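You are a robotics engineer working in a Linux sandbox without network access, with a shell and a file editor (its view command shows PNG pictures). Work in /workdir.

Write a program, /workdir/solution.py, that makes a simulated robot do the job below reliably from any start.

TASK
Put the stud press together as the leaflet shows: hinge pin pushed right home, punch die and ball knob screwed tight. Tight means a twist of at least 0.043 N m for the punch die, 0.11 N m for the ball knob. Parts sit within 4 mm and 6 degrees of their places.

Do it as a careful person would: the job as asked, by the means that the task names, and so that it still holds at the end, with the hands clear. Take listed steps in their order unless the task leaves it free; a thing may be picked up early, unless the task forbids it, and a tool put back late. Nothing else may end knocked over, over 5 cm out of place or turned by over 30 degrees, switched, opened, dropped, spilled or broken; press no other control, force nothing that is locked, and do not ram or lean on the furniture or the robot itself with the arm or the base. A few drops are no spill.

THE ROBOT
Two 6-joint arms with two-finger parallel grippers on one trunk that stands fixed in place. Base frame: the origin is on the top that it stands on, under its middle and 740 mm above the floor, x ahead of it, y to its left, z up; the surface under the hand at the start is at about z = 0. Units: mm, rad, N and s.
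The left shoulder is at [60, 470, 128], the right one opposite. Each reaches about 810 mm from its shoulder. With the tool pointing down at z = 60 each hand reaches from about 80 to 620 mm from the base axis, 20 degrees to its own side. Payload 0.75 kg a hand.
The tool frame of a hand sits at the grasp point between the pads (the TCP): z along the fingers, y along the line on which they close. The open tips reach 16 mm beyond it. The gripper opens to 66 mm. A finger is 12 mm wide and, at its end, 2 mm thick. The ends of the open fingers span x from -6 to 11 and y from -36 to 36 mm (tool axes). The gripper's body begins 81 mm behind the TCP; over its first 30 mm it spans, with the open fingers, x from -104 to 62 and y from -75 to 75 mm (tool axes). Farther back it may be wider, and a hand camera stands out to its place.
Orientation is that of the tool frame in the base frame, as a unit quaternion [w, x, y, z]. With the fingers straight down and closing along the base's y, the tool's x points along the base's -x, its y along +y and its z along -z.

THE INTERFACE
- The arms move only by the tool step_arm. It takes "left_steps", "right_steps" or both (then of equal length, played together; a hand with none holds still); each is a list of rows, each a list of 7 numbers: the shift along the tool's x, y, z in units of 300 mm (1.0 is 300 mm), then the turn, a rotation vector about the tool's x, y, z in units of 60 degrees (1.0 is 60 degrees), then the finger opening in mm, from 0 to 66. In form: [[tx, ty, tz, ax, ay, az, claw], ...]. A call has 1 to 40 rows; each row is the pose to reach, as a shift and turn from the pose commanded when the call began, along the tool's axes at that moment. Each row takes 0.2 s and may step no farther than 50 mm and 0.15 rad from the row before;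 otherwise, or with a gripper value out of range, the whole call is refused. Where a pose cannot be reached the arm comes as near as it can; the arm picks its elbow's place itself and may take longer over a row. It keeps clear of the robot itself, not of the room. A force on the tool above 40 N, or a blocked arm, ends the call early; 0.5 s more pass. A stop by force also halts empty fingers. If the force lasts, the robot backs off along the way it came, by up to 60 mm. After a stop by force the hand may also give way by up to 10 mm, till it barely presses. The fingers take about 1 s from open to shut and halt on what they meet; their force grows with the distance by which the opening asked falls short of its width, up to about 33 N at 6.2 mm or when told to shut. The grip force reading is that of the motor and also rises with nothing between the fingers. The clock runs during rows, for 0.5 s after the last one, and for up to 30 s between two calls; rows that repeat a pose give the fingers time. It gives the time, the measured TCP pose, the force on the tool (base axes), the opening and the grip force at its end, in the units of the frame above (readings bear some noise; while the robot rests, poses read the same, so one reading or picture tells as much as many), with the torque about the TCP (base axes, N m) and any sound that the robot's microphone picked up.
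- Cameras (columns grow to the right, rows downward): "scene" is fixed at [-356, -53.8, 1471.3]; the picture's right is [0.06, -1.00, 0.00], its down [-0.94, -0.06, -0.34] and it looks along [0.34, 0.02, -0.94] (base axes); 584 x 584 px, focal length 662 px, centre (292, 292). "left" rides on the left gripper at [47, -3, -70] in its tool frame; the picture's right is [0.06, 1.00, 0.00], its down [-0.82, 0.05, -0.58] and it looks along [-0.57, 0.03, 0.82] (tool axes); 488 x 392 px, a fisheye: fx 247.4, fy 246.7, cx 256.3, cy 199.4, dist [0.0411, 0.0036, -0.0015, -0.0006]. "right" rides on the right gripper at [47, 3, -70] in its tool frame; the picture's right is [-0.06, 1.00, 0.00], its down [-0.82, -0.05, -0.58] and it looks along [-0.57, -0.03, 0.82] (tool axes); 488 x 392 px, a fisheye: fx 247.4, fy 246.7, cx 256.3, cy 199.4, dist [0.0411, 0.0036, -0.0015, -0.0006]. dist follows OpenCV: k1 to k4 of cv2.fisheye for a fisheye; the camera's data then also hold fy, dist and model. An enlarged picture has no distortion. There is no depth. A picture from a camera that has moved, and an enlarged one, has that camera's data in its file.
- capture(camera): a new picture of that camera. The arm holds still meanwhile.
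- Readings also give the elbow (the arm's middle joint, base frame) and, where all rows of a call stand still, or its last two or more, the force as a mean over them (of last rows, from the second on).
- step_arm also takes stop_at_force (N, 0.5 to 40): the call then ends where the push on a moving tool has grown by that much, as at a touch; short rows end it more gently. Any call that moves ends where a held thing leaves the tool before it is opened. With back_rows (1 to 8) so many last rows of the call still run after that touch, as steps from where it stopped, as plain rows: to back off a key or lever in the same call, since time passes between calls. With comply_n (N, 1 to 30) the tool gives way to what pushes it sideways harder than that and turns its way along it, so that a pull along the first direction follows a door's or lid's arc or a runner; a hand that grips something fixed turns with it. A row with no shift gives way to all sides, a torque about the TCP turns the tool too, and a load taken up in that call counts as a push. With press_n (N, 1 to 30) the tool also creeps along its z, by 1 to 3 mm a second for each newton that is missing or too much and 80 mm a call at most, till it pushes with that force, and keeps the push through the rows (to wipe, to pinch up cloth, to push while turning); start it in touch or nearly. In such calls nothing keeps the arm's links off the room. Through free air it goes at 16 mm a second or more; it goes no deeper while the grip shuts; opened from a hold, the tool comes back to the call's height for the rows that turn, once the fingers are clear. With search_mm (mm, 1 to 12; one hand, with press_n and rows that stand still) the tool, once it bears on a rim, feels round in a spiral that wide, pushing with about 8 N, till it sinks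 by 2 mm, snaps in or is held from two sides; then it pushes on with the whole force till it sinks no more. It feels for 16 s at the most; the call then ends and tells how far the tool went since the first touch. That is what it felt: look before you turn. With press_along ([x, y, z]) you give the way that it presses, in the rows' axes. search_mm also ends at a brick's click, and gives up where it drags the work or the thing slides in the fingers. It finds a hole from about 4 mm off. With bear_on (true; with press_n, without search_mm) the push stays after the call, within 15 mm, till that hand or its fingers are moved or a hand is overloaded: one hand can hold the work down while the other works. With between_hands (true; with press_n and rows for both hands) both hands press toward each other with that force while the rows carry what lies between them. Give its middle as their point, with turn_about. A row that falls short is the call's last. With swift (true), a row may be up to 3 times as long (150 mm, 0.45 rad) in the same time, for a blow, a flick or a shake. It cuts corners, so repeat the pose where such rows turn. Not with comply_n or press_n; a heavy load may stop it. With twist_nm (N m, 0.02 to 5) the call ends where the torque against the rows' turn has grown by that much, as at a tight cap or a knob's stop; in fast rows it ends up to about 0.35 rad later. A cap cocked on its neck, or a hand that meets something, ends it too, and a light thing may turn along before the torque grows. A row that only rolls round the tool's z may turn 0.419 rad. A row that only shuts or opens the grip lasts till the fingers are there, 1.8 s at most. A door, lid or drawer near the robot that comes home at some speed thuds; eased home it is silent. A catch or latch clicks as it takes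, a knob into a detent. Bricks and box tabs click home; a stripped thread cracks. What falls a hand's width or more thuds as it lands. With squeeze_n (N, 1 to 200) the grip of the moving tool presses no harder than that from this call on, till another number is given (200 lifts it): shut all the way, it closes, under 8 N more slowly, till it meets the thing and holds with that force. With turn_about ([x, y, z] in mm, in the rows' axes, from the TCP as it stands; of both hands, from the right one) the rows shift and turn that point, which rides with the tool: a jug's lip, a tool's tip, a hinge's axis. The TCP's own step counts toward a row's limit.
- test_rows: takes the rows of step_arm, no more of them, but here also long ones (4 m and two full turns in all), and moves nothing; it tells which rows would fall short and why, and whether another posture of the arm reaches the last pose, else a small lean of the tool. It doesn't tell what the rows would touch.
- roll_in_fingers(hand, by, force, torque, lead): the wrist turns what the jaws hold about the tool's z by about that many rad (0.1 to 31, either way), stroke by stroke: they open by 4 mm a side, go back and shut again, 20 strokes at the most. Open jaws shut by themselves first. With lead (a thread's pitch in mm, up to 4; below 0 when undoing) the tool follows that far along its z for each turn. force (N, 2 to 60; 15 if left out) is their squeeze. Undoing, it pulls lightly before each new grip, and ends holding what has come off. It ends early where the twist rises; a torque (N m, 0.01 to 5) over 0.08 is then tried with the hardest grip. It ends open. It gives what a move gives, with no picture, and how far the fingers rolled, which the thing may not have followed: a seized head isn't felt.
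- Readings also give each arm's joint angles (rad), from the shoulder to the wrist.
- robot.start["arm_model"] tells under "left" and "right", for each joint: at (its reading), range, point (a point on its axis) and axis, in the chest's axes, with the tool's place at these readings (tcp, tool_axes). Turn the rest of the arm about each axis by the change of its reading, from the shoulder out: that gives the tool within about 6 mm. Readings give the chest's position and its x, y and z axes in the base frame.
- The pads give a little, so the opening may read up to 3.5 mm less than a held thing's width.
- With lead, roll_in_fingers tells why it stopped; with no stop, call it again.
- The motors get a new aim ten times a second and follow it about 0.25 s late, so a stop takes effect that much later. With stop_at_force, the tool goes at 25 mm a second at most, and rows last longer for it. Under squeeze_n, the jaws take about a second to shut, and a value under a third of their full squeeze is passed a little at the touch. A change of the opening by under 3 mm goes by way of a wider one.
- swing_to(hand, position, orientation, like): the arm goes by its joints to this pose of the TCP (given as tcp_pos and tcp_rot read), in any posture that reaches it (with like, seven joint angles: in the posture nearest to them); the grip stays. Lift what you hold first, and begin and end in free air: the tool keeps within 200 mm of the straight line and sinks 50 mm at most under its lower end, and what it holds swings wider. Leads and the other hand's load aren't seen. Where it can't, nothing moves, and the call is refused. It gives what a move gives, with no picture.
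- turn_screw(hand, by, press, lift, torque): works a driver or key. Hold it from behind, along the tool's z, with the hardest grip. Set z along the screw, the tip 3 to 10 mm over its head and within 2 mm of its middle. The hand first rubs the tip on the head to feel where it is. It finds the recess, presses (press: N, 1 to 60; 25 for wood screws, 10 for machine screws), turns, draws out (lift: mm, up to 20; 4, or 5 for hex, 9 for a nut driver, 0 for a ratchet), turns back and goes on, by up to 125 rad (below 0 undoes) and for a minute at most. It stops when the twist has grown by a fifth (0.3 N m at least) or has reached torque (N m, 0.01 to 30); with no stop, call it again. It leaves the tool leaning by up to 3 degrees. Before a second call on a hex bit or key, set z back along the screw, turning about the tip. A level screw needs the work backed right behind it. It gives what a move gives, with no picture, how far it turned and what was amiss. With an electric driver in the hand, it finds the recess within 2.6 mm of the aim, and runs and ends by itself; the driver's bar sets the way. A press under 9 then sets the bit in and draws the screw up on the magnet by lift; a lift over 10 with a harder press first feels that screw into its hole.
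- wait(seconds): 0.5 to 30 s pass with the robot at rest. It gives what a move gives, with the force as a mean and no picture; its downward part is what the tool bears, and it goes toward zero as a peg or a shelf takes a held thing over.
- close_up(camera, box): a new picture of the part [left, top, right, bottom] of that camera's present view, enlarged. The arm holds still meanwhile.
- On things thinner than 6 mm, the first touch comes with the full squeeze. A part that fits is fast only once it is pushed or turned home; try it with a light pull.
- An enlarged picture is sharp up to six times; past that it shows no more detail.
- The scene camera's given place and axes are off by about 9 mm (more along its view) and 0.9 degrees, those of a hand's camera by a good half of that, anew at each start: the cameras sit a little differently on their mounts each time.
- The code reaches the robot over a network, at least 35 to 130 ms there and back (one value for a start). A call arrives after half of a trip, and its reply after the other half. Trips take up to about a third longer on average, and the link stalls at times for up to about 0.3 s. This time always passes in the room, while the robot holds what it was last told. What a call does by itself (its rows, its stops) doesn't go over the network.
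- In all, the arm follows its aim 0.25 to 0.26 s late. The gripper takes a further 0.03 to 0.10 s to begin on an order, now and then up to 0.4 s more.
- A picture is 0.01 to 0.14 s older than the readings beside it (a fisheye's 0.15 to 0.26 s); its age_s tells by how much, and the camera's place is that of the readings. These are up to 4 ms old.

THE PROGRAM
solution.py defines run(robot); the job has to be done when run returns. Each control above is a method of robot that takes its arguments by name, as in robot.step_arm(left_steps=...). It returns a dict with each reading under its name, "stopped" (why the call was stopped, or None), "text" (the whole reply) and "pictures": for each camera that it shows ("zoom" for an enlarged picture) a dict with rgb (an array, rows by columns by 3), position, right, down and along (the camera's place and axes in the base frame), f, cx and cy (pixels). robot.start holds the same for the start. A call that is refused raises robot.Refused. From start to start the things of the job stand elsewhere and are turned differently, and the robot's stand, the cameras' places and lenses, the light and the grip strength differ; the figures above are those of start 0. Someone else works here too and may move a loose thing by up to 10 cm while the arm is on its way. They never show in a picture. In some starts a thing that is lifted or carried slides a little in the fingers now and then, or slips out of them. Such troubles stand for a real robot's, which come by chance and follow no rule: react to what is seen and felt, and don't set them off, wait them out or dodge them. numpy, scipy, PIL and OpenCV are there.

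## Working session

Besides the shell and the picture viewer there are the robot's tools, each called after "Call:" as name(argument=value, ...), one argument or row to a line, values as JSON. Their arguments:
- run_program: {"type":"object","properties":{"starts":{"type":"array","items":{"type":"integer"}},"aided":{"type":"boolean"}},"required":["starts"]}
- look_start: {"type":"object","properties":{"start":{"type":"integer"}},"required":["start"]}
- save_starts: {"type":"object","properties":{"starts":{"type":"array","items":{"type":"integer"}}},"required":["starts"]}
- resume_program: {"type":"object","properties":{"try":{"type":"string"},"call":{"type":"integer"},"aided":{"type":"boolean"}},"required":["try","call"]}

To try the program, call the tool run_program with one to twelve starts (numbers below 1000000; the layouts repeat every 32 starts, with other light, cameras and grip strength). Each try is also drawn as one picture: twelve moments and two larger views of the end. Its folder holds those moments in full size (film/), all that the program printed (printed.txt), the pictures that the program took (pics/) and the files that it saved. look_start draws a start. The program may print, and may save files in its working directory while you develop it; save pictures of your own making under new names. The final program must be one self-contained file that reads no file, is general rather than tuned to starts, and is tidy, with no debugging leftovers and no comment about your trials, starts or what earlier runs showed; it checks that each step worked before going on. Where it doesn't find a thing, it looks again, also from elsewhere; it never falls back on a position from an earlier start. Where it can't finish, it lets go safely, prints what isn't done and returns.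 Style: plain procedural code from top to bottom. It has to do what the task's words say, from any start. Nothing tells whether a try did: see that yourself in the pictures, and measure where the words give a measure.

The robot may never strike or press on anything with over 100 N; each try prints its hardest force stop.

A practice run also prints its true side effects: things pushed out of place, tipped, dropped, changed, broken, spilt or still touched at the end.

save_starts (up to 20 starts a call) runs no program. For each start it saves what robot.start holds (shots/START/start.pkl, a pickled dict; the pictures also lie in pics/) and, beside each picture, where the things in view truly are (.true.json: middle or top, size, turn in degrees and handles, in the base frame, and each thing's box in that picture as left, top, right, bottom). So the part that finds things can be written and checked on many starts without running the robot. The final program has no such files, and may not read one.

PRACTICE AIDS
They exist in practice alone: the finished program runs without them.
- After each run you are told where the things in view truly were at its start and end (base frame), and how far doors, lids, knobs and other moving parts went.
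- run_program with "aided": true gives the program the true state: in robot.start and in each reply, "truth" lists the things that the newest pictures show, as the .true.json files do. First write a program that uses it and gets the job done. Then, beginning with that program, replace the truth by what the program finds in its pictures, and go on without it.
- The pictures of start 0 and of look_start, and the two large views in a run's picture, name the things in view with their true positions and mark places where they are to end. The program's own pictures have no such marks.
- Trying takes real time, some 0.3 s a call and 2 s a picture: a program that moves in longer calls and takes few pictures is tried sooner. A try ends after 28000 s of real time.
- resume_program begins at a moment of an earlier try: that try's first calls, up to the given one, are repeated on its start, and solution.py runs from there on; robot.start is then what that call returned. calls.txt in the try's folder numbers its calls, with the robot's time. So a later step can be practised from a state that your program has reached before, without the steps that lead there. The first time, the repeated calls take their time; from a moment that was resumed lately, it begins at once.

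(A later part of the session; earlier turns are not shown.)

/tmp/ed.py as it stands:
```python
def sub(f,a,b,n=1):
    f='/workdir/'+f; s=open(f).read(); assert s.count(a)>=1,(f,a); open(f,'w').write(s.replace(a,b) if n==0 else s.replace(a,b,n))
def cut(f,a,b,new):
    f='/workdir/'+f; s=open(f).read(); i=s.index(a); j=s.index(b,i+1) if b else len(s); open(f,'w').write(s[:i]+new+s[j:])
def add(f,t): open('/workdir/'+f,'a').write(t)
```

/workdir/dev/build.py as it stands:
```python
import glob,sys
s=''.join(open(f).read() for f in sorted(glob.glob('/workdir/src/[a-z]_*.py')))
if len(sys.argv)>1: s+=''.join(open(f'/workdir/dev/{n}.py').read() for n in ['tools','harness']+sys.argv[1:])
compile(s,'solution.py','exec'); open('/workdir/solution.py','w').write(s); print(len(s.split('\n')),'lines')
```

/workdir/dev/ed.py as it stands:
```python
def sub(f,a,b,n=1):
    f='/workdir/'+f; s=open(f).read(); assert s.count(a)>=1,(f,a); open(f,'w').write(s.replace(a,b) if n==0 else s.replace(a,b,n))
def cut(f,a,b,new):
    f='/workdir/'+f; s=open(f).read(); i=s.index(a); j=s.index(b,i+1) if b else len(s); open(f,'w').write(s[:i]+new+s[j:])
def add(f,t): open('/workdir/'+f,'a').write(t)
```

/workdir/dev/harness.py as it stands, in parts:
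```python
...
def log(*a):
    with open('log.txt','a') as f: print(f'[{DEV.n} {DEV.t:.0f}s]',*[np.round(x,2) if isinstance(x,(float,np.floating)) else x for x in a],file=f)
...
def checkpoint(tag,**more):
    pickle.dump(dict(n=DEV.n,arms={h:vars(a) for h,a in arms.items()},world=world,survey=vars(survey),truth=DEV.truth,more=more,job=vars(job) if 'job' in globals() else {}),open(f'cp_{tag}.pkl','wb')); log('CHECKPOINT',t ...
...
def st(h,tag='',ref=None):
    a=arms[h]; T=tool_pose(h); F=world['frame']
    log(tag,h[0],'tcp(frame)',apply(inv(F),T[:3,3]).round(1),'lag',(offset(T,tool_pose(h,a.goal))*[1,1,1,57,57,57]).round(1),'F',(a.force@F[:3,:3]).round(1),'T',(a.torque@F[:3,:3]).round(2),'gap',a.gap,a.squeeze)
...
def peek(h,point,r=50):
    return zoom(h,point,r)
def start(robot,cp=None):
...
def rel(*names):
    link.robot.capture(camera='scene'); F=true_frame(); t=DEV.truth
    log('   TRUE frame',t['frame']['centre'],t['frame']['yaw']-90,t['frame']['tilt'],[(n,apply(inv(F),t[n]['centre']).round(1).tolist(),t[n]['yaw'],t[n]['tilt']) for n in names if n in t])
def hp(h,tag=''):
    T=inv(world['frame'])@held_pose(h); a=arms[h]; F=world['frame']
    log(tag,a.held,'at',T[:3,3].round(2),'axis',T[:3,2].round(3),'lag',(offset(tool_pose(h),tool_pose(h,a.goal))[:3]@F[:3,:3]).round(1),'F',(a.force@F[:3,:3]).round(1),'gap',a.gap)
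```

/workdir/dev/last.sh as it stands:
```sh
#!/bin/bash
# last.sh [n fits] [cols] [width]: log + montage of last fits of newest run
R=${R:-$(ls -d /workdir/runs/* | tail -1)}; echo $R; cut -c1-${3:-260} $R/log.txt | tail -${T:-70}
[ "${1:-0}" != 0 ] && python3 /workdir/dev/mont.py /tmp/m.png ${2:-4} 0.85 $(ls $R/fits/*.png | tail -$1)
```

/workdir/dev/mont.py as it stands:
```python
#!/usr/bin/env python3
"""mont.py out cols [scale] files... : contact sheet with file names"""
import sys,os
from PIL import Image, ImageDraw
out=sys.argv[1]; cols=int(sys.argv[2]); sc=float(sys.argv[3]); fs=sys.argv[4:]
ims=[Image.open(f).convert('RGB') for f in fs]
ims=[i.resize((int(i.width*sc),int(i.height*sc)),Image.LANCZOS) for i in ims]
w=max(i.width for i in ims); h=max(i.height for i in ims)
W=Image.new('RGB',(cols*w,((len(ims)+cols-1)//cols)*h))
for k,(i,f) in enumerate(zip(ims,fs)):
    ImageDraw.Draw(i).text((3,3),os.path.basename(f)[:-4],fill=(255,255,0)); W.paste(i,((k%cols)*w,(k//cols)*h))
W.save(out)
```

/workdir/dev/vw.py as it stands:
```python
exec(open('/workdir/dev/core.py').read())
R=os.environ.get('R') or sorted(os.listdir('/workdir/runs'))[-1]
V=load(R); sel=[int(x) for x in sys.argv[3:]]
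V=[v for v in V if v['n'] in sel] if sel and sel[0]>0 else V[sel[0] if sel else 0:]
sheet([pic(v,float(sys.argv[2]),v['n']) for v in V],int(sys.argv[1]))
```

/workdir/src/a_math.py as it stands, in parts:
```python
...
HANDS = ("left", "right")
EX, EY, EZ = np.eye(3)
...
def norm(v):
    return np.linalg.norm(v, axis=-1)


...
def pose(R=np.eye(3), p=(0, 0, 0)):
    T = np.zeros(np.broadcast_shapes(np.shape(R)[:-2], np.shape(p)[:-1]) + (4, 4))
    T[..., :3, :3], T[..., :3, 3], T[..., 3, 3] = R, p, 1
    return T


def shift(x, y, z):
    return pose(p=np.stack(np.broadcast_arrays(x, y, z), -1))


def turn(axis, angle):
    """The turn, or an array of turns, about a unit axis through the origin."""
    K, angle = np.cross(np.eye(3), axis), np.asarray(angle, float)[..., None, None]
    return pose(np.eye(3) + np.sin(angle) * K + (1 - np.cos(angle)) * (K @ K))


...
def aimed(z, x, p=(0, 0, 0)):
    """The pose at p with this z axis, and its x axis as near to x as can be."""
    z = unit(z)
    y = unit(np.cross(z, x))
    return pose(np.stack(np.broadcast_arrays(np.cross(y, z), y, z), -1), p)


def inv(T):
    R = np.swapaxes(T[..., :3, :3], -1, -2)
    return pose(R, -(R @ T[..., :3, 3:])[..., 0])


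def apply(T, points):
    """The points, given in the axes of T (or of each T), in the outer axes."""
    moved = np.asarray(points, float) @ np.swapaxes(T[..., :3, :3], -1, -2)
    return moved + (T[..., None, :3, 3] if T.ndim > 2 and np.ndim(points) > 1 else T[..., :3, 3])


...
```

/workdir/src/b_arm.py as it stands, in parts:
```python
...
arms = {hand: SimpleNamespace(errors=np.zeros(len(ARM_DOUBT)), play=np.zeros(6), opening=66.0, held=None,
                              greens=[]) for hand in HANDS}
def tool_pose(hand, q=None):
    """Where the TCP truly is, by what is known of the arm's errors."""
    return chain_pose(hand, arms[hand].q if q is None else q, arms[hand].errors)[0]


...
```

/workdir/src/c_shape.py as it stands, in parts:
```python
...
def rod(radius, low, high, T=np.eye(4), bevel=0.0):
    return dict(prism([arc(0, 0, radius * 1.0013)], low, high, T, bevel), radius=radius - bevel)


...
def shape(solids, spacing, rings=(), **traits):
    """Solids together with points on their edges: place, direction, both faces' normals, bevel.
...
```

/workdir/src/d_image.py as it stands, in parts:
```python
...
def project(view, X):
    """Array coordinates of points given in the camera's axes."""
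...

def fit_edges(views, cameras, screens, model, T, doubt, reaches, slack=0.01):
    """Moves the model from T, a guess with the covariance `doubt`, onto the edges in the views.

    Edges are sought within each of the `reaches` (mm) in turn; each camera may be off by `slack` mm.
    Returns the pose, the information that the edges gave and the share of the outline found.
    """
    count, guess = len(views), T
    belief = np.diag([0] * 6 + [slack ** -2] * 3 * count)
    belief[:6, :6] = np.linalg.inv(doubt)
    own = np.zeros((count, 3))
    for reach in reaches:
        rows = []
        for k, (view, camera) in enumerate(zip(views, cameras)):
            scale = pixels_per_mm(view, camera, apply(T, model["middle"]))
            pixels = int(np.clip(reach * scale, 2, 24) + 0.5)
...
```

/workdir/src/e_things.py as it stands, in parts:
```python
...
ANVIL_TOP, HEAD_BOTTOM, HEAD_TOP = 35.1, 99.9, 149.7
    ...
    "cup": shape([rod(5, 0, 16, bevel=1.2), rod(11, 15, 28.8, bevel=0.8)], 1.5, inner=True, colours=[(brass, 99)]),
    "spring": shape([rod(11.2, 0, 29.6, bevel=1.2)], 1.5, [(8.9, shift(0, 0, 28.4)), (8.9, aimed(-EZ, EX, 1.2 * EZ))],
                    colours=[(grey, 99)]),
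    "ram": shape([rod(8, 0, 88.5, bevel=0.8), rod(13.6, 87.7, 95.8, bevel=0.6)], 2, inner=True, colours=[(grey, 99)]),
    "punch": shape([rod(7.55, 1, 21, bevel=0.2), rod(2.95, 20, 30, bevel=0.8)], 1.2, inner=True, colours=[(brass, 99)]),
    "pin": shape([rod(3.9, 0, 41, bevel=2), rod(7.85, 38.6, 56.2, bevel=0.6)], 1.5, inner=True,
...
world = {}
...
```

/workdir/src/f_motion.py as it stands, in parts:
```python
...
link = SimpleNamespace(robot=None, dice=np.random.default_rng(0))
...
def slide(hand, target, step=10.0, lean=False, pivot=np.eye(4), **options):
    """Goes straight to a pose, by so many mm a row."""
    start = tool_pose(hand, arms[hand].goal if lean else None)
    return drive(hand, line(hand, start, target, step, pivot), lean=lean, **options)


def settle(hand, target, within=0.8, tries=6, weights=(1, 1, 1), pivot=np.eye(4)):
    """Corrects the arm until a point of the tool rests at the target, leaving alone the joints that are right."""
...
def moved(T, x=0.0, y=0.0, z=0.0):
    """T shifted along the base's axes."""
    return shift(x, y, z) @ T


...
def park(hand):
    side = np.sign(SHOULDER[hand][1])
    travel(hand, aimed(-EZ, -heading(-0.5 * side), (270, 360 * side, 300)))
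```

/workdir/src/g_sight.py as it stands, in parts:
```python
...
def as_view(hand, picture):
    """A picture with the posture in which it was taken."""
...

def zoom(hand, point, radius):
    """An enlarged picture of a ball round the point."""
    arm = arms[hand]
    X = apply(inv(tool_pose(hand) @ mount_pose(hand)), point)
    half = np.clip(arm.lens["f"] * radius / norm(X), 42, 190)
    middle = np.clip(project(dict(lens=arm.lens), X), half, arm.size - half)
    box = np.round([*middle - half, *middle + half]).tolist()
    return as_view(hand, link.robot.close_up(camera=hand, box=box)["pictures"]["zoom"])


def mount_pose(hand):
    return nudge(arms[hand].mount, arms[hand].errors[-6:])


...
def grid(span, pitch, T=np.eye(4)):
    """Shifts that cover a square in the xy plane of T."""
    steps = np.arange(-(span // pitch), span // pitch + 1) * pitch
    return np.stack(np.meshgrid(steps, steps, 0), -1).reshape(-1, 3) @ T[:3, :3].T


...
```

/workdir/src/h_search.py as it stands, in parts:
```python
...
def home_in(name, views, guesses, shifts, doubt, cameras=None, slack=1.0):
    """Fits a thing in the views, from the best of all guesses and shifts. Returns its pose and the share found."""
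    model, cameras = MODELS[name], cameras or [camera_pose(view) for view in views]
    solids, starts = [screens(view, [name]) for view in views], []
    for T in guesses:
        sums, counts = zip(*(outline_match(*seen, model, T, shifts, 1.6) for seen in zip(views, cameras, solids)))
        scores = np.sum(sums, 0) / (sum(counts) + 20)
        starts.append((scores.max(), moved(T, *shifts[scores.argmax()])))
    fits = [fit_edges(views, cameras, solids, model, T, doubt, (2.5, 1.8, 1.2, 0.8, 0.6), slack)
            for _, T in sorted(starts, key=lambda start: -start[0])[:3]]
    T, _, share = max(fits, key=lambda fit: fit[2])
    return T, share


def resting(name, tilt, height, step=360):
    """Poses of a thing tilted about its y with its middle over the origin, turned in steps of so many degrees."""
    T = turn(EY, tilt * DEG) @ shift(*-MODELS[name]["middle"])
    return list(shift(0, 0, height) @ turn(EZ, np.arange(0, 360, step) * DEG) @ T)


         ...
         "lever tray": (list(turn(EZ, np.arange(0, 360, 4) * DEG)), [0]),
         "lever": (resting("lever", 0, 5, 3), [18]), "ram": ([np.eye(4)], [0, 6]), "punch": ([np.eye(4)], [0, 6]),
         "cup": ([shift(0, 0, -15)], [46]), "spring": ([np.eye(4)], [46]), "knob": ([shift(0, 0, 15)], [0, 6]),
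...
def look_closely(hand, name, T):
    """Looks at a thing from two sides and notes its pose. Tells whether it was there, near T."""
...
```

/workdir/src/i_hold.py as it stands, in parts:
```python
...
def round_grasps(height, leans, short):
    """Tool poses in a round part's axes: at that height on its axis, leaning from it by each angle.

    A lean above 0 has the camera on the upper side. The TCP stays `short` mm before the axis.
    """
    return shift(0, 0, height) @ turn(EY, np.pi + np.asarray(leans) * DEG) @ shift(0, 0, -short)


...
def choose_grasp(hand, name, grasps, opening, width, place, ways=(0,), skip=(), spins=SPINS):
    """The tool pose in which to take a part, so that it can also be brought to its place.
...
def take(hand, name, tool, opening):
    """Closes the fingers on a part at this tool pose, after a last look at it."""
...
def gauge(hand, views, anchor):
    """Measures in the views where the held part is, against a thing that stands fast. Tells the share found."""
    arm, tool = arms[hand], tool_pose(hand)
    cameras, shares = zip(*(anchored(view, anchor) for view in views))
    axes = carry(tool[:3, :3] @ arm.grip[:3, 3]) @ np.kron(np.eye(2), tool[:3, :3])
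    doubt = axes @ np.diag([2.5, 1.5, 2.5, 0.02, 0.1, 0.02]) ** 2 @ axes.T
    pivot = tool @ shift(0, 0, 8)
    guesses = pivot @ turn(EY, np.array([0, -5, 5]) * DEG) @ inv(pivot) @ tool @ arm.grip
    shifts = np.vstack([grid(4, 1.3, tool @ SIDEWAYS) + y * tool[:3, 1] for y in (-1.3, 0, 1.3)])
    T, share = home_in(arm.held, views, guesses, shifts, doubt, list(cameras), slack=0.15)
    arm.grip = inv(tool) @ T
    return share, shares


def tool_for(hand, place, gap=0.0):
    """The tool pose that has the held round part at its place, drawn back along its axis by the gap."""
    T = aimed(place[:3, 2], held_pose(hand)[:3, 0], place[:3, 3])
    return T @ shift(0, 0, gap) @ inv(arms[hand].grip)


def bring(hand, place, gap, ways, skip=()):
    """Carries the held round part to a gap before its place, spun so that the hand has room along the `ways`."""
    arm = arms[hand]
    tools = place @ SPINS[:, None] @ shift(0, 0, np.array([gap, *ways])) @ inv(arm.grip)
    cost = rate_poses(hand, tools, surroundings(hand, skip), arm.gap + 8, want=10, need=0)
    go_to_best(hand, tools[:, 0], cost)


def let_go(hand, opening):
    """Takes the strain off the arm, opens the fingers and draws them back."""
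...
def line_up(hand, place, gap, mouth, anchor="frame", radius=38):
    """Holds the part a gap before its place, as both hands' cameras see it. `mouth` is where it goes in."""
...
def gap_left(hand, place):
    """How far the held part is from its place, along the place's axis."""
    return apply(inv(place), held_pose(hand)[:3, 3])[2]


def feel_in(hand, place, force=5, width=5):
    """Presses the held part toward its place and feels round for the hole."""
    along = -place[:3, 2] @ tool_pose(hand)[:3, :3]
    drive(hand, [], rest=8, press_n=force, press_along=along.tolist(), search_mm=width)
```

View /tmp/m.png

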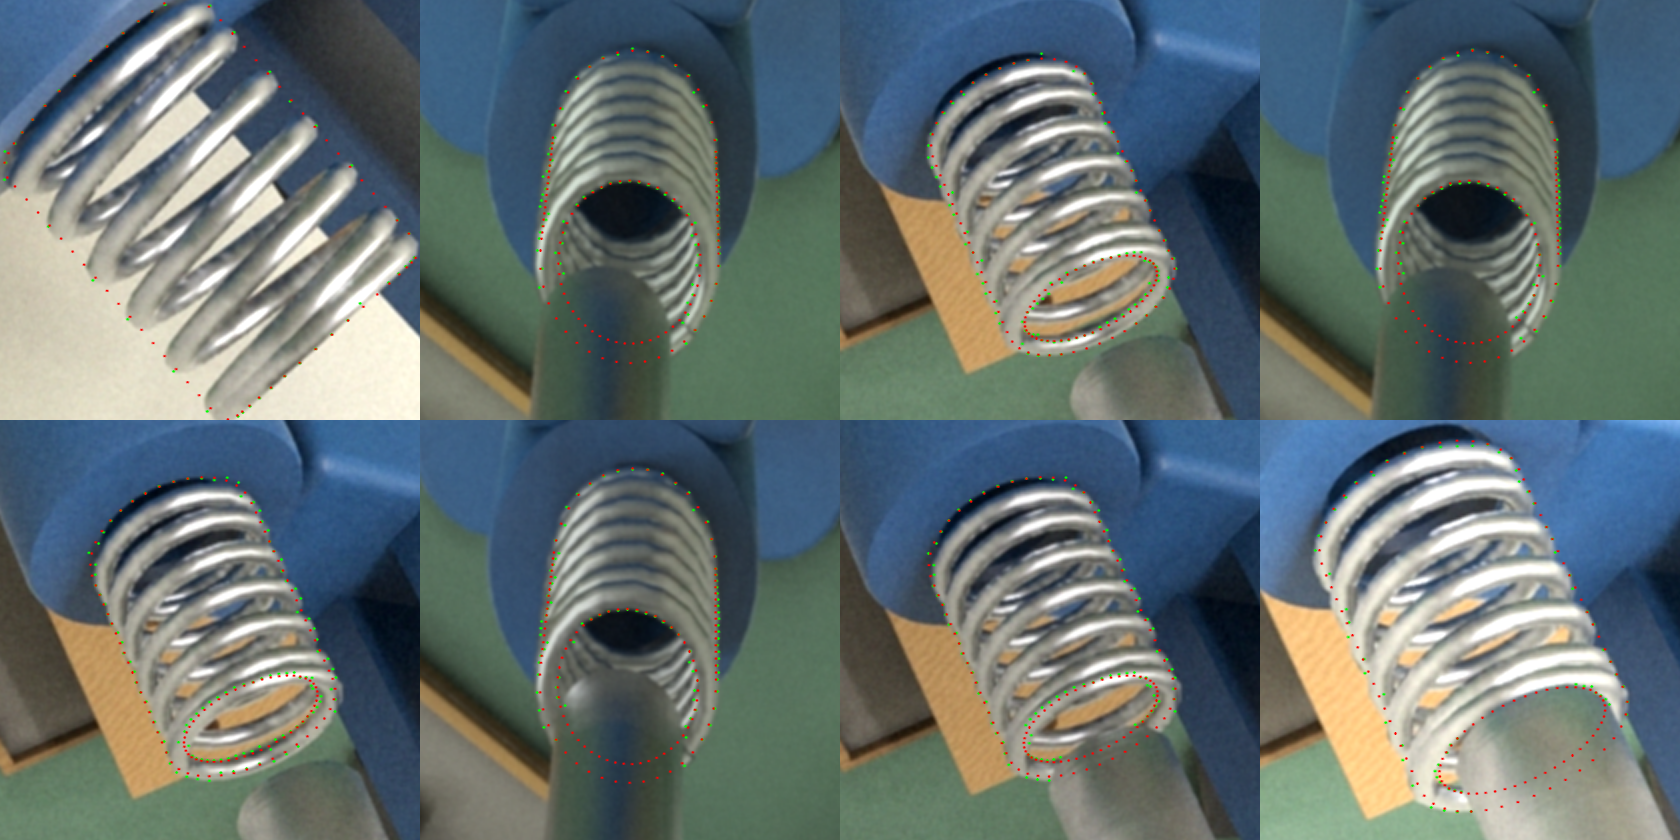

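```bash
cd /workdir; python3 - <<'E'
exec(open('/workdir/dev/ed.py').read())
sub('src/e_things.py','shape([rod(11.2, 0, 29.6, bevel=1.2)], 1.5, [(8.9, shift(0, 0, 28.4)), (8.9, aimed(-EZ, EX, 1.2 * EZ))]','shape([rod(11.1, 0, 30, bevel=1.2)], 1.5, [(8.8, shift(0, 0, 28.8)), (8.8, aimed(-EZ, EX, 1.2 * EZ))]')
sub('src/i_hold.py','    return share, shares\n','    return share, list(cameras)\n')
E
cat > dev/exp13.py <<'E'
def run(robot):
    start(robot,'/workdir/runs/028_start12/cp_ramin.pkl'); h='left'; arm=arms[h]
    F=world['frame']; place=F@shift(0,0,HEAD_TOP+30-87.7); wins=0
    world['spring']=F@shift(0,0,HEAD_TOP)
    for k in range(14):
        slide(h,moved(tool_pose(h),z=96-gap_left(h,place)),3)
        views=[zoom(s,apply(F,(0,0,182)),48) for s in HANDS]; sh,C=gauge(h,views,'frame')
        world['spring'],s2=home_in('spring',views,[world['spring']],grid(5,0.8),np.diag([3,3,0.3,0.003,0.003,0.01])**2,C,0.15)
        over=pose(place[:3,:3],[*world['spring'][:2,3],place[2,3]]); log('spring',apply(inv(F),over[:3,3])[:2],sh,s2)
        settle(h,tool_for(h,over,92),0.6,4,(1,1,0.3),arm.grip); hp(h,'hover')
        slide(h,tool_for(h,over,82),2); hp(h,'TRY'); rel('ram','spring')
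        if gap_left(h,place)<85:
            wins+=1; log('IN')
            if wins==6: break
    for g,p in ((70,over),(62,place),(53,place)):
        slide(h,tool_for(h,p,g),2); hp(h,f'gap {g}'); rel('ram','spring')
    if gap_left(h,place)>55.5: slide(h,tool_for(h,place,59),2); feel_in(h,place); hp(h,'felt'); rel('ram','spring')
    for g in (35,18,0):
        slide(h,moved(tool_pose(h),z=g-gap_left(h,place)),3); hp(h); rel('ram','spring')
    peek('right',apply(F,(0,0,170)),45)
    let_go(h,50); rel('ram','spring'); peek('right',apply(F,(0,0,150)),90); checkpoint('ram')
E
python3 dev/build.py exp13
```

```text
1830 lines
```

Call:
resume_program(
  try="028_start12",
  call=223,
  aided=true,
)

```text
start 12: the program ran to its end; ended at 533 s after 71 calls; force stops 0; side effects: none; picture: runs/029_start12/film.png
truly, at the start (base frame, mm): stud press frame middle [230.0, 49.0, 105.0], turned 88.0 degrees; cup die middle [159.0, 269.0, 46.0], turned -92.0 degrees; return spring middle [156.0, 199.0, 61.0], turned -92.0 degrees; ram middle [2.0, 270.0, 48.0], turned -70.0 degrees; press lever middle [191.0, -204.0, 23.0], turned -67.0 degrees; hinge pin middle [202.0, 157.0, 16.0], turned -75.0 degrees; punch die middle [7.0, 183.0, 15.0], turned 9.0 degrees; ball knob middle [-15.0, -192.0, 16.0], turned 115.0 degrees; die tray middle [172.0, 233.0, 29.0], turned -92.0 degrees; stud press leaflet middle [460.0, 14.0, 133.0], turned -89.0 degrees; lever tray middle [179.0, -198.0, 9.0], turned -85.0 degrees
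truly, at the end (base frame, mm): stud press frame middle [195.0, 33.0, 105.0], turned 41.0 degrees; cup die middle [218.0, 6.0, 35.0], turned 69.0 degrees; return spring middle [219.0, 3.0, 167.0], turned 18.0 degrees; ram middle [219.0, -1.0, 187.0], turned 65.0 degrees; press lever middle [191.0, -204.0, 23.0], turned -67.0 degrees; hinge pin middle [201.0, 158.0, 16.0], turned -75.0 degrees; punch die middle [7.0, 183.0, 15.0], turned 9.0 degrees; ball knob middle [-15.0, -192.0, 16.0], turned 115.0 degrees; lever tray middle [179.0, -198.0, 9.0], turned -85.0 degrees; stud press leaflet middle [460.0, 14.0, 133.0], turned -89.0 degrees; die tray middle [171.0, 234.0, 29.0], turned -92.0 degrees
```

```bash
cd /workdir; T=250 dev/last.sh 0 | grep -v ' fit ' | sed 's/TRUE frame .195.0, 33.0, 105.0. -49.0 0//'; python3 dev/vw.py 4 0.8 -4
```

```text
/workdir/runs/029_start12
[226 449s] spring [-2.95  2.95] 0.81 0.61
[230 454s] hover ram at [ -3.37   1.29 184.31] axis [0.01 0.01 1.  ] lag [ 0.3  1.2 -0.3] F [-3.8  0.9 -3.7] gap 26.1
[231 456s] TRY ram at [ -3.08   2.32 173.49] axis [0. 0. 1.] lag [-0.2  0.6  0.5] F [ 9.8 -4.6  1.9] gap 26.1
[232 456s]     [('ram', [-1.8, 1.6, 221.0], 66.0, 1), ('spring', [-1.9, 3.0, 165.0], 5.0, 0)]
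[232 456s] IN
[235 458s] spring [-2.8   3.04] 0.85 0.6
[237 461s] hover ram at [ -3.14   2.75 182.76] axis [ 0.01 -0.    1.  ] lag [0.2 0.3 1.3] F [ 2.  -0.8  1.1] gap 26.1
[238 463s] TRY ram at [ -2.56   4.17 175.19] axis [-0.   -0.01  1.  ] lag [-0.1 -0.7 -1.2] F [ 9.4 -3.7  2.2] gap 26.1
[239 463s]     [('ram', [-2.0, 4.4, 223.0], 67.0, 1), ('spring', [-1.9, 3.0, 165.0], 5.0, 0)]
[239 463s] IN
[242 465s] spring [-2.77  3.65] 0.86 0.63
[246 470s] hover ram at [ -1.53   3.55 183.73] axis [-0. -0.  1.] lag [-0.9  0.1  0.8] F [ 2.3 -2.4  1.8] gap 26.1
[247 471s] TRY ram at [ -2.82   4.34 174.67] axis [ 0. -0.  1.] lag [-0.1 -0.6 -0.7] F [ 9.  -5.1  2.4] gap 26.1
[248 471s]     [('ram', [-1.2, 3.8, 222.0], 67.0, 1), ('spring', [-1.9, 3.0, 165.0], 5.0, 0)]
[248 471s] IN
[251 473s] spring [-2.81  3.58] 0.84 0.62
[253 476s] hover ram at [ -3.18   3.88 184.58] axis [-0. -0.  1.] lag [ 0.7 -0.3 -0.6] F [ 9.5 -4.2  2. ] gap 26.1
[254 478s] TRY ram at [ -2.2    3.88 174.68] axis [-0.    0.01  1.  ] lag [-0.2 -0.8 -0.7] F [ 7.4 -4.7  2.8] gap 26.1
[255 478s]     [('ram', [-2.0, 4.4, 222.0], 67.0, 0), ('spring', [-1.9, 3.0, 165.0], 5.0, 0)]
[255 478s] IN
[258 480s] spring [-3.16  4.1 ] 0.81 0.57
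[262 485s] hover ram at [ -3.1    3.74 182.28] axis [ 0. -0.  1.] lag [-0.2  0.2  0.2] F [-1.2  0.1 -1.8] gap 26.1
[263 486s] TRY ram at [ -1.09   3.79 175.16] axis [-0.01 -0.    1.  ] lag [-1.5  0.3 -1.1] F [ 9.  -5.2  1.7] gap 26.1
[264 486s]     [('ram', [-0.6, 4.5, 223.0], 68.0, 0), ('spring', [-2.0, 4.4, 165.0], 5.0, 0)]
[264 486s] IN
[267 488s] spring [-2.61  4.21] 0.79 0.58
[271 493s] hover ram at [ -1.54   2.56 182.23] axis [-0.  0.  1.] lag [-0.7  1.1  0.1] F [ 2.4 -0.9  1.6] gap 26.1
[272 495s] TRY ram at [ -0.65   4.77 176.35] axis [-0.  0.  1.] lag [-1.5 -0.7 -2.3] F [ 9.2 -4.9  1.9] gap 26.1
[273 495s]     [('ram', [-0.6, 4.5, 224.0], 68.0, 0), ('spring', [-1.2, 3.8, 165.0], 4.0, 0)]
[273 495s] IN
[274 497s] gap 70 ram at [ -2.49   4.55 161.98] axis [-0. -0.  1.] lag [0.3 0.  0. ] F [ 9.6 -3.2  3. ] gap 26.1
[275 497s]     [('ram', [-2.0, 4.4, 210.0], 68.0, 1), ('spring', [-2.0, 4.4, 165.0], 4.0, 0)]
[276 499s] gap 62 ram at [ -0.43  -0.18 153.29] axis [-0. -0.  1.] lag [0.6 0.3 0.7] F [2.4 0.5 2.2] gap 26.1
[277 499s]     [('ram', [0.5, -0.4, 201.0], 68.0, 1), ('spring', [-1.0, 1.0, 165.0], 5.0, 0)]
[278 501s] gap 53 ram at [  2.88  -1.54 149.74] axis [-0.01  0.01  1.  ] lag [-2.   0.9 -4.7] F [ 3.3 -2.3  7.5] gap 26.1
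[279 501s]     [('ram', [0.6, -1.8, 198.0], 68.0, 3), ('spring', [-1.6, -1.2, 165.0], 5.0, 0)]
[281 520s]    > step_arm {'press_n': 5, 'press_along': [0.49294609040659954, -0.018970170598951383, 0.8698530247003199], 'search_mm': 5} None ['the left tool went since the first touch: [5.6, -2.8, -1.6]']
[281 520s] felt ram at [ 10.75   0.07 148.61] axis [-0.05  0.03  1.  ] lag [0. 0. 0.] F [ 2.9 -1.5  9.8] gap 26.1
[282 520s]     [('ram', [1.8, 1.2, 197.0], 68.0, 8), ('spring', [-2.4, -0.6, 165.0], 5.0, 4)]
[283 522s]  ram at [ 20.64  15.   134.75] axis [-0.08  0.02  1.  ] lag [ -7.4 -13.8  -7.5] F [ 5.   0.1 19.9] gap 25.1
[284 522s]     [('ram', [9.1, 8.0, 190.0], 72.0, 15), ('spring', [4.5, 2.8, 167.0], 16.0, 11)]
[285 525s]  ram at [ 20.81  -1.56 116.49] axis [-0.1   0.04  0.99] lag [ 1.6 13.9 -6.2] F [ 6.1 -1.  20.3] gap 15.5
[286 525s]     [('ram', [11.0, 1.1, 190.0], 72.0, 14), ('spring', [4.6, 1.4, 167.0], 17.0, 9)]
[287 527s]  ram at [ 23.29  -1.89 102.52] axis [-0.12  0.05  0.99] lag [ -0.3  -0.1 -10.2] F [ 2.3 -2.6 28.6] gap 15.5
[288 527s]     [('ram', [11.0, 1.1, 189.0], 71.0, 14), ('spring', [5.4, 0.7, 167.0], 17.0, 10)]
[293 532s]     [('ram', [6.4, -4.2, 187.0], 65.0, 10), ('spring', [3.4, -1.6, 167.0], 18.0, 8)]
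[294 532s] CHECKPOINT ram call 294 real 201
```

View /tmp/m.png

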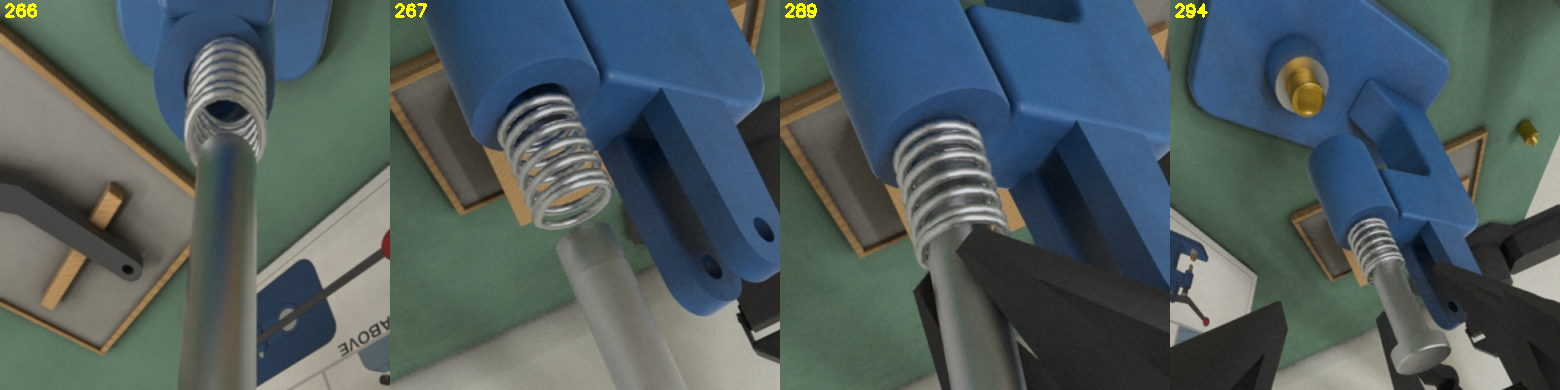

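```bash
cd /workdir
cat > dev/exp13.py <<'E'
def peck(h,place,mouth,tries,aim=None):
    arm=arms[h]; F=world['frame']
    for k in range(tries):
        views=[zoom(s,apply(place,(0,0,mouth+18)),48) for s in HANDS]; sh,C=gauge(h,views,'frame')
        over=aim(views,C) if aim else place
        settle(h,tool_for(h,over,mouth+3.5),0.5,4,(1,1,0.35),arm.grip); hp(h,'hover')
        slide(h,tool_for(h,over,mouth-4.5),2); hp(h,'TRY'); rel('ram','spring')
        if gap_left(h,place)<mouth-2: log('IN',k); return True
        slide(h,moved(tool_pose(h),z=5),2.5)
def run(robot):
    start(robot,'/workdir/runs/028_start12/cp_ramin.pkl'); h='left'; arm=arms[h]
    F=world['frame']; place=F@shift(0,0,HEAD_TOP+30-87.7); wins=0
    world['spring']=F@shift(0,0,HEAD_TOP)
    def aim(views,C):
        world['spring'],s2=home_in('spring',views,[world['spring']],grid(5,0.8),np.diag([3,3,0.3,0.003,0.003,0.01])**2,C,0.15)
        return pose(place[:3,:3],[*world['spring'][:2,3],place[2,3]])
    slide(h,moved(tool_pose(h),z=7),3)
    peck(h,place,87.7,6,aim); slide(h,moved(tool_pose(h),z=68-gap_left(h,place)),2); slide(h,tool_for(h,place,64),2)
    for k in range(5):
        if k: slide(h,moved(tool_pose(h),z=64-gap_left(h,place)),2)
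        if not peck(h,place,57.7,8): return
    for g in (44,30,15,0):
        slide(h,tool_for(h,place,g),2.5); hp(h); rel('ram','spring')
        if gap_left(h,place)>g+4: return
    peek('right',apply(F,(0,0,170)),45)
    let_go(h,50); rel('ram','spring'); peek('right',apply(F,(0,0,150)),90); world['spring']=F@shift(0,0,HEAD_TOP); world['ram']=place; checkpoint('ram')
E
python3 dev/build.py exp13
```

```text
1835 lines
```

Call:
resume_program(
  try="028_start12",
  call=223,
  aided=true,
)

```text
start 12: the program ran to its end; ended at 510 s after 66 calls; force stops 0; side effects: none; picture: runs/030_start12/film.png
truly, at the start (base frame, mm): stud press frame middle [230.0, 49.0, 105.0], turned 88.0 degrees; cup die middle [159.0, 269.0, 46.0], turned -92.0 degrees; return spring middle [156.0, 199.0, 61.0], turned -92.0 degrees; ram middle [2.0, 270.0, 48.0], turned -70.0 degrees; press lever middle [191.0, -204.0, 23.0], turned -67.0 degrees; hinge pin middle [202.0, 157.0, 16.0], turned -75.0 degrees; punch die middle [7.0, 183.0, 15.0], turned 9.0 degrees; ball knob middle [-15.0, -192.0, 16.0], turned 115.0 degrees; die tray middle [172.0, 233.0, 29.0], turned -92.0 degrees; stud press leaflet middle [460.0, 14.0, 133.0], turned -89.0 degrees; lever tray middle [179.0, -198.0, 9.0], turned -85.0 degrees
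truly, at the end (base frame, mm): stud press frame middle [195.0, 33.0, 105.0], turned 41.0 degrees; cup die middle [218.0, 6.0, 35.0], turned 69.0 degrees; return spring middle [219.0, 6.0, 165.0], turned 3.0 degrees; ram middle [219.0, 6.0, 140.0], turned 67.0 degrees; press lever middle [191.0, -204.0, 23.0], turned -67.0 degrees; hinge pin middle [201.0, 158.0, 16.0], turned -75.0 degrees; punch die middle [7.0, 183.0, 15.0], turned 9.0 degrees; ball knob middle [-15.0, -192.0, 16.0], turned 115.0 degrees; lever tray middle [179.0, -198.0, 9.0], turned -85.0 degrees; stud press leaflet middle [460.0, 14.0, 133.0], turned -89.0 degrees; die tray middle [171.0, 234.0, 29.0], turned -92.0 degrees
```

```bash
cd /workdir; T=250 dev/last.sh 0 | grep -v ' fit frame' | sed 's/TRUE frame .195.0, 33.0, 105.0. -49.0 0//'; python3 dev/vw.py 4 0.8 -4
```

```text
/workdir/runs/030_start12
[226 449s]      fit ram [225, 226] 0.82 moved [-0.5 -0.7  0.7 -0.7  0.3  0.5]
[226 449s]      fit spring [225, 226] 0.57 moved [ 0.4  4.2  0.2 -0.   0.   0. ]
[230 454s] hover ram at [ -1.94   3.38 183.02] axis [ 0. -0.  1.] lag [-0.7 -0.3  0.2] F [-4.6  2.3 -5.7] gap 26.1
[231 456s] TRY ram at [ -2.76   2.11 173.75] axis [0. 0. 1.] lag [-0.3  0.7  1.5] F [ 9.6 -3.4  2. ] gap 26.1
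[232 456s]     [('ram', [-1.1, 2.4, 221.0], 67.0, 0), ('spring', [-1.9, 3.0, 165.0], 5.0, 0)]
[232 456s] IN 0
[236 459s]      fit ram [235, 236] 0.66 moved [-0.1 -0.2 -4.5  0.1  0.2  0.1]
[240 464s] hover ram at [  0.22  -0.94 153.01] axis [-0.  0.  1.] lag [0.1 0.5 0.2] F [ 8.9 -4.7  2.3] gap 26.1
[241 466s] TRY ram at [ -0.47   1.06 144.35] axis [0. 0. 1.] lag [ 0.3 -1.1  0.8] F [-3.3  0.3 -1.2] gap 26.1
[242 466s]     [('ram', [0.4, 1.1, 196.0], 67.0, 0), ('spring', [0.5, -0.4, 165.0], 3.0, 0)]
[242 466s] IN 0
[245 468s]      fit ram [244, 245] 0.77 moved [-0.5  0.5  2.3  0.8  0.7  0.5]
[249 473s] hover ram at [  0.88   1.17 153.92] axis [ 0. -0.  1.] lag [-0.9 -0.7 -0.7] F [ 8.2 -4.   1.3] gap 26.1
[250 474s] TRY ram at [ -1.01  -0.12 145.61] axis [-0.01 -0.    1.  ] lag [ 1.5  0.4 -0.4] F [ 9.3 -3.9  0. ] gap 26.1
[251 474s]     [('ram', [-0.9, -0.5, 195.0], 67.0, 1), ('spring', [1.1, 0.4, 165.0], 4.0, 0)]
[251 474s] IN 0
[254 476s]      fit ram [253, 254] 0.6 moved [ 0.7 -0.3 -3.2 -0.6 -0.7 -0.4]
[258 481s] hover ram at [  0.95  -0.7  151.92] axis [-0.02  0.    1.  ] lag [-0.6  0.8  0.3] F [ 3.3 -0.1 -4.4] gap 26.1
[259 483s] TRY ram at [  0.86   0.1  146.59] axis [-0.  0.  1.] lag [-0.5 -0.1 -1.4] F [-7.7  2.8 -4.1] gap 26.1
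[260 483s]     [('ram', [1.9, -0.3, 200.0], 67.0, 1), ('spring', [1.2, -1.0, 165.0], 3.0, 0)]
[260 483s] IN 0
[263 485s]      fit ram [262, 263] 0.65 moved [ 0.1 -0.7  1.5 -0.6 -0.4  0.2]
[267 490s] hover ram at [  0.98   0.27 153.34] axis [-0. -0.  1.] lag [-0.6 -0.2 -0.1] F [ 1.2 -0.5  2.3] gap 26.1
[268 491s] TRY ram at [ -0.23   1.29 145.61] axis [-0.   -0.01  1.  ] lag [ 0.4 -0.6 -0.4] F [ 9.3 -3.4  2. ] gap 26.1
[269 491s]     [('ram', [0.4, 1.1, 197.0], 67.0, 1), ('spring', [1.8, 1.2, 165.0], 3.0, 0)]
[269 491s] IN 0
[272 493s]      fit ram [271, 272] 0.82 moved [ 0.2  0.1  3.7 -0.1 -0.2 -0.3]
[273 495s] hover ram at [ -0.05  -0.05 154.14] axis [-0.  0.  1.] lag [-0.2  0.3 -1. ] F [ 0.9 -1.   2.9] gap 26.1
[274 497s] TRY ram at [  0.65  -0.39 144.56] axis [-0.  0.  1.] lag [-0.6  0.3  0.6] F [ 1.4 -1.2  1.8] gap 26.1
[275 497s]     [('ram', [1.9, -0.3, 192.0], 66.0, 1), ('spring', [1.1, 0.4, 165.0], 3.0, 0)]
[275 497s] IN 0
[276 498s]  ram at [  0.26   0.32 137.25] axis [-0. -0.  1.] lag [-0.1 -0.2 -1.2] F [ 7.9 -3.6  2.1] gap 26.1
[277 498s]     [('ram', [1.1, 0.4, 185.0], 66.0, 1), ('spring', [1.1, 0.4, 165.0], 3.0, 0)]
[278 500s]  ram at [  0.63  -0.23 121.01] axis [-0.  0.  1.] lag [-0.4  0.1  1. ] F [ 0.4 -0.5  2. ] gap 26.1
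[279 500s]     [('ram', [0.5, -0.4, 169.0], 66.0, 1), ('spring', [1.1, 0.4, 165.0], 3.0, 0)]
[280 502s]  ram at [  0.39  -0.1  107.39] axis [-0.  0.  1.] lag [-0.2 -0.1 -0.4] F [ 0.4 -0.   2.2] gap 26.1
[281 502s]     [('ram', [1.1, 0.4, 155.0], 67.0, 1), ('spring', [1.1, 0.4, 165.0], 3.0, 0)]
[282 505s]  ram at [ 0.15  0.14 93.25] axis [-0.  0.  1.] lag [ 0.2 -0.3 -1.2] F [-0.2  0.2  2.7] gap 26.1
[283 505s]     [('ram', [0.5, -0.4, 140.0], 67.0, 1), ('spring', [1.1, 0.4, 165.0], 3.0, 0)]
[288 510s]     [('ram', [1.1, 0.4, 140.0], 67.0, 0), ('spring', [1.1, 0.4, 165.0], 3.0, 0)]
[289 510s] CHECKPOINT ram call 289 real 144
```

View /tmp/m.png

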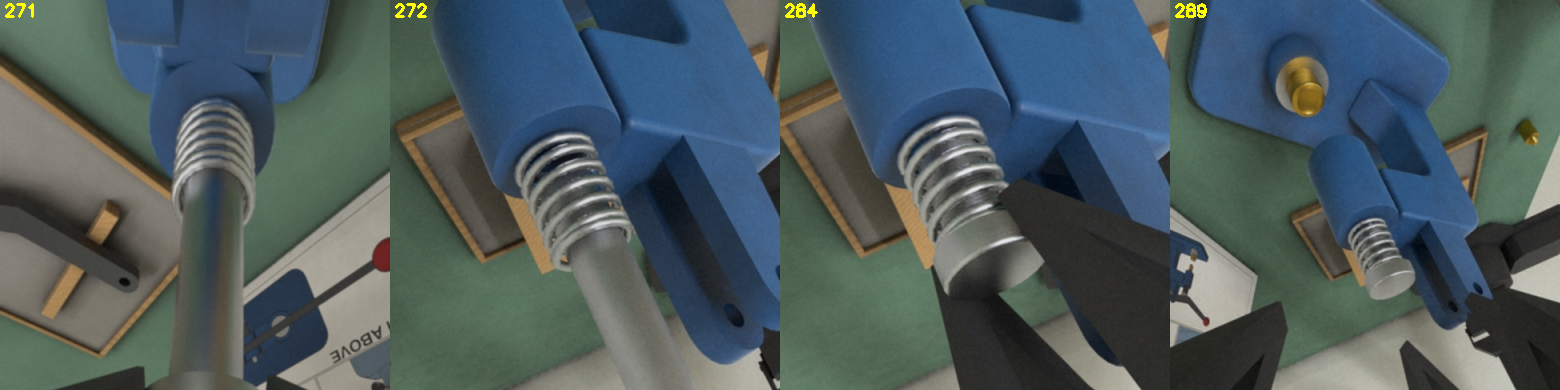

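```bash
cd /workdir
python3 - <<'E'
exec(open('/workdir/dev/ed.py').read())
sub('src/d_image.py','def fit_edges(views, cameras, screens, model, T, doubt, reaches, slack=0.01):\n    """Moves the model from T, a guess with the covariance `doubt`, onto the edges in the views.','def fit_edges(views, cameras, screens, model, T, doubt, reaches, slack=0.01, guess=None):\n    """Moves the model from T onto the edges in the views; `doubt` is the covariance of the guess (T by default).')
sub('src/d_image.py','count, guess = len(views), T','count, guess = len(views), T if guess is None else guess')
sub('src/h_search.py','scores = np.sum(sums, 0) / (sum(counts) + 20)','scores = np.sum(sums, 0) / (sum(counts) + 20) * (1 - 0.01 * norm(shifts))')
sub('src/h_search.py','(2.5, 1.8, 1.2, 0.8, 0.6), slack)','(2.5, 1.8, 1.2, 0.8, 0.6), slack, guesses[0])')
sub('src/e_things.py','[rod(7.55, 1, 21, bevel=0.2), rod(2.95, 20, 30, bevel=0.8)]','[rod(2.95, 0, 10, bevel=0.8), rod(7.55, 9, 29, bevel=0.2)]')
sub('src/h_search.py','"punch": ([np.eye(4)], [0, 6])','"punch": (resting("punch", 180, 15.5), [0, 6])')
cut('src/g_sight.py','def zoom(','def mount_pose','''def zoom(hand, points, radius):
    """An enlarged picture of the balls round the points."""
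    arm = arms[hand]
    X = apply(inv(tool_pose(hand) @ mount_pose(hand)), np.atleast_2d(points))
    uv, reach = project(dict(lens=arm.lens), X), arm.lens["f"] * radius / norm(X)[:, None]
    low, high = (uv - reach).min(0), (uv + reach).max(0)
    half = np.clip(max(high - low) / 2, 42, 190)
    middle = np.clip((low + high) / 2, half, arm.size - half)
    box = np.round([*middle - half, *middle + half]).tolist()
    return as_view(hand, link.robot.close_up(camera=hand, box=box)["pictures"]["zoom"])


''')
E
cat > dev/exp14.py <<'E'
def run(robot):
    start(robot,'/workdir/runs/030_start12/cp_ram.pkl'); h='left'; arm=arms[h]
    F=world['frame']; FLIP=shift(0,0,30)@turn(EY,np.pi); world['punch']=world['punch']@FLIP
    park('right'); log(look_closely(h,'punch',world['punch']))
    place=F@aimed(-EZ,EX,(0,0,101.3))
    for l in (100,105,110,115,120): log(l,choose_grasp(h,'punch',round_grasps(17,[l],9),30,15,place,(0,14),['ram'])[1])
    station=world['die tray']@shift(25,0,46)@FLIP
    tool,c=choose_grasp(h,'punch',round_grasps(16,[150,180,-150],10),30,15,station,(0,-15),['die tray']); log(c)
    take(h,'punch',tool,30); st(h,'took'); slide(h,moved(tool_pose(h),z=25),5)
    bring(h,station,-15,[0],['die tray']); settle(h,tool_for(h,station,-8),1.5,2,pivot=arm.grip); slide(h,tool_for(h,station,1.5),2); hp(h,'down'); let_go(h,34); rel('punch')
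    log(look_closely(h,'punch',world['punch']))
    for l in (100,105,110,115,120): log(l,choose_grasp(h,'punch',round_grasps(19,[l],9),30,15,place,(0,14),['ram'])[1])
    tool,c=choose_grasp(h,'punch',round_grasps(19,[105,110],9),30,15,place,(0,14),['ram'])
    take(h,'punch',tool,30); st(h,'took'); slide(h,moved(tool_pose(h),z=20),5)
    bring(h,place,15,[0],['ram']); hp(h,'brought')
    line_up(h,place,13,apply(F,(0,0,92))); hp(h,'lined'); rel('ram','punch'); checkpoint('punchline')
    for g in (7,4,1):
        slide(h,tool_for(h,place,g),1.5,lean=g<7); hp(h,f'gap {g}'); rel('ram','punch'); peek('right',apply(F,(0,0,88)),28)
    checkpoint('punchup')
E
python3 dev/build.py exp14
```

```text
1830 lines
```

Call:
resume_program(
  try="030_start12",
  call=289,
  aided=true,
)

```text
start 12: the program crashed; ended at 560 s after 25 calls; force stops 0; side effects: none; picture: runs/031_start12/film.png
truly, at the start (base frame, mm): stud press frame middle [230.0, 49.0, 105.0], turned 88.0 degrees; cup die middle [159.0, 269.0, 46.0], turned -92.0 degrees; return spring middle [156.0, 199.0, 61.0], turned -92.0 degrees; ram middle [2.0, 270.0, 48.0], turned -70.0 degrees; press lever middle [191.0, -204.0, 23.0], turned -67.0 degrees; hinge pin middle [202.0, 157.0, 16.0], turned -75.0 degrees; punch die middle [7.0, 183.0, 15.0], turned 9.0 degrees; ball knob middle [-15.0, -192.0, 16.0], turned 115.0 degrees; die tray middle [172.0, 233.0, 29.0], turned -92.0 degrees; stud press leaflet middle [460.0, 14.0, 133.0], turned -89.0 degrees; lever tray middle [179.0, -198.0, 9.0], turned -85.0 degrees
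truly, at the end (base frame, mm): stud press frame middle [195.0, 33.0, 105.0], turned 41.0 degrees; cup die middle [218.0, 6.0, 35.0], turned 69.0 degrees; return spring middle [219.0, 6.0, 165.0], turned 3.0 degrees; ram middle [219.0, 6.0, 140.0], turned 67.0 degrees; press lever middle [191.0, -204.0, 23.0], turned -67.0 degrees; hinge pin middle [201.0, 158.0, 16.0], turned -75.0 degrees; punch die middle [199.0, 233.0, 61.0], turned 43.0 degrees; ball knob middle [-15.0, -192.0, 16.0], turned 115.0 degrees; die tray middle [171.0, 234.0, 29.0], turned -92.0 degrees; stud press leaflet middle [460.0, 14.0, 133.0], turned -89.0 degrees; lever tray middle [179.0, -198.0, 9.0], turned -85.0 degrees
Traceback (most recent call last):
  File "solution.py", line 1824, in run
    take(h,'punch',tool,30); st(h,'took'); slide(h,moved(tool_pose(h),z=20),5)
    ~~~~^^^^^^^^^^^^^^^^^^^
  File "solution.py", line 1481, in take
    raise Setback(f"the {name} is not where it was")
<run_path>.Setback: the punch is not where it was
```

```bash
cd /workdir; T=250 dev/last.sh 0 | sed 's/TRUE frame .195.0, 33.0, 105.0. -49.0 0//'; tail -5 $(ls -d runs/* | tail -1)/printed.txt; python3 dev/vw.py 4 0.8 -8
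```

```text
/workdir/runs/031_start12
[294 521s]      fit punch [292, 294] 0.75 moved [-0.5  0.5 -0.  -0.2  0.   1. ]
[294 521s] look_closely ('punch', np.True_)
[294 521s] True
[294 521s] 100 inf
[294 521s] 105 inf
[294 521s] 110 inf
[294 521s] 115 inf
[294 521s] 120 inf
[294 521s] 0.02
[296 524s]      fit punch [296] 0.74 moved [ 1.1 -0.1  0.5 -0.1 -0.1  0.4]
[299 529s] took l tcp(frame) [-269.8  -46.4   24. ] lag [ 0.2 -0.   0.6  0.1 -0.   0. ] F [ 1.7 -0.5  5.4] T [0.1  0.12 0.04] gap 13.5 21.0
[303 536s] down punch at [-185.24  132.2    75.48] axis [ 0. -0. -1.] lag [-0.  -0.4 -1.1] F [-0.9 -0.  10.4] gap 13.5
[307 540s]     [('punch', [-183.3, 134.2, 61.0], 43.0, 0)]
[311 547s]      fit punch [309, 311] 0.71 moved [-0.5  0.1 -0.1 -0.3  0.2  1.4]
[311 547s] look_closely ('punch', np.True_)
[311 547s] True
[311 547s] 100 inf
[311 547s] 105 30.51
[311 547s] 110 26.39
[311 547s] 115 inf
[311 547s] 120 inf
[314 559s]      fit punch [314] 0.37 moved [-3.4 -1.9 -0.2  0.1  0.  -0. ]
    take(h,'punch',tool,30); st(h,'took'); slide(h,moved(tool_pose(h),z=20),5)
    ~~~~^^^^^^^^^^^^^^^^^^^
  File "solution.py", line 1481, in take
    raise Setback(f"the {name} is not where it was")
<run_path>.Setback: the punch is not where it was
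```

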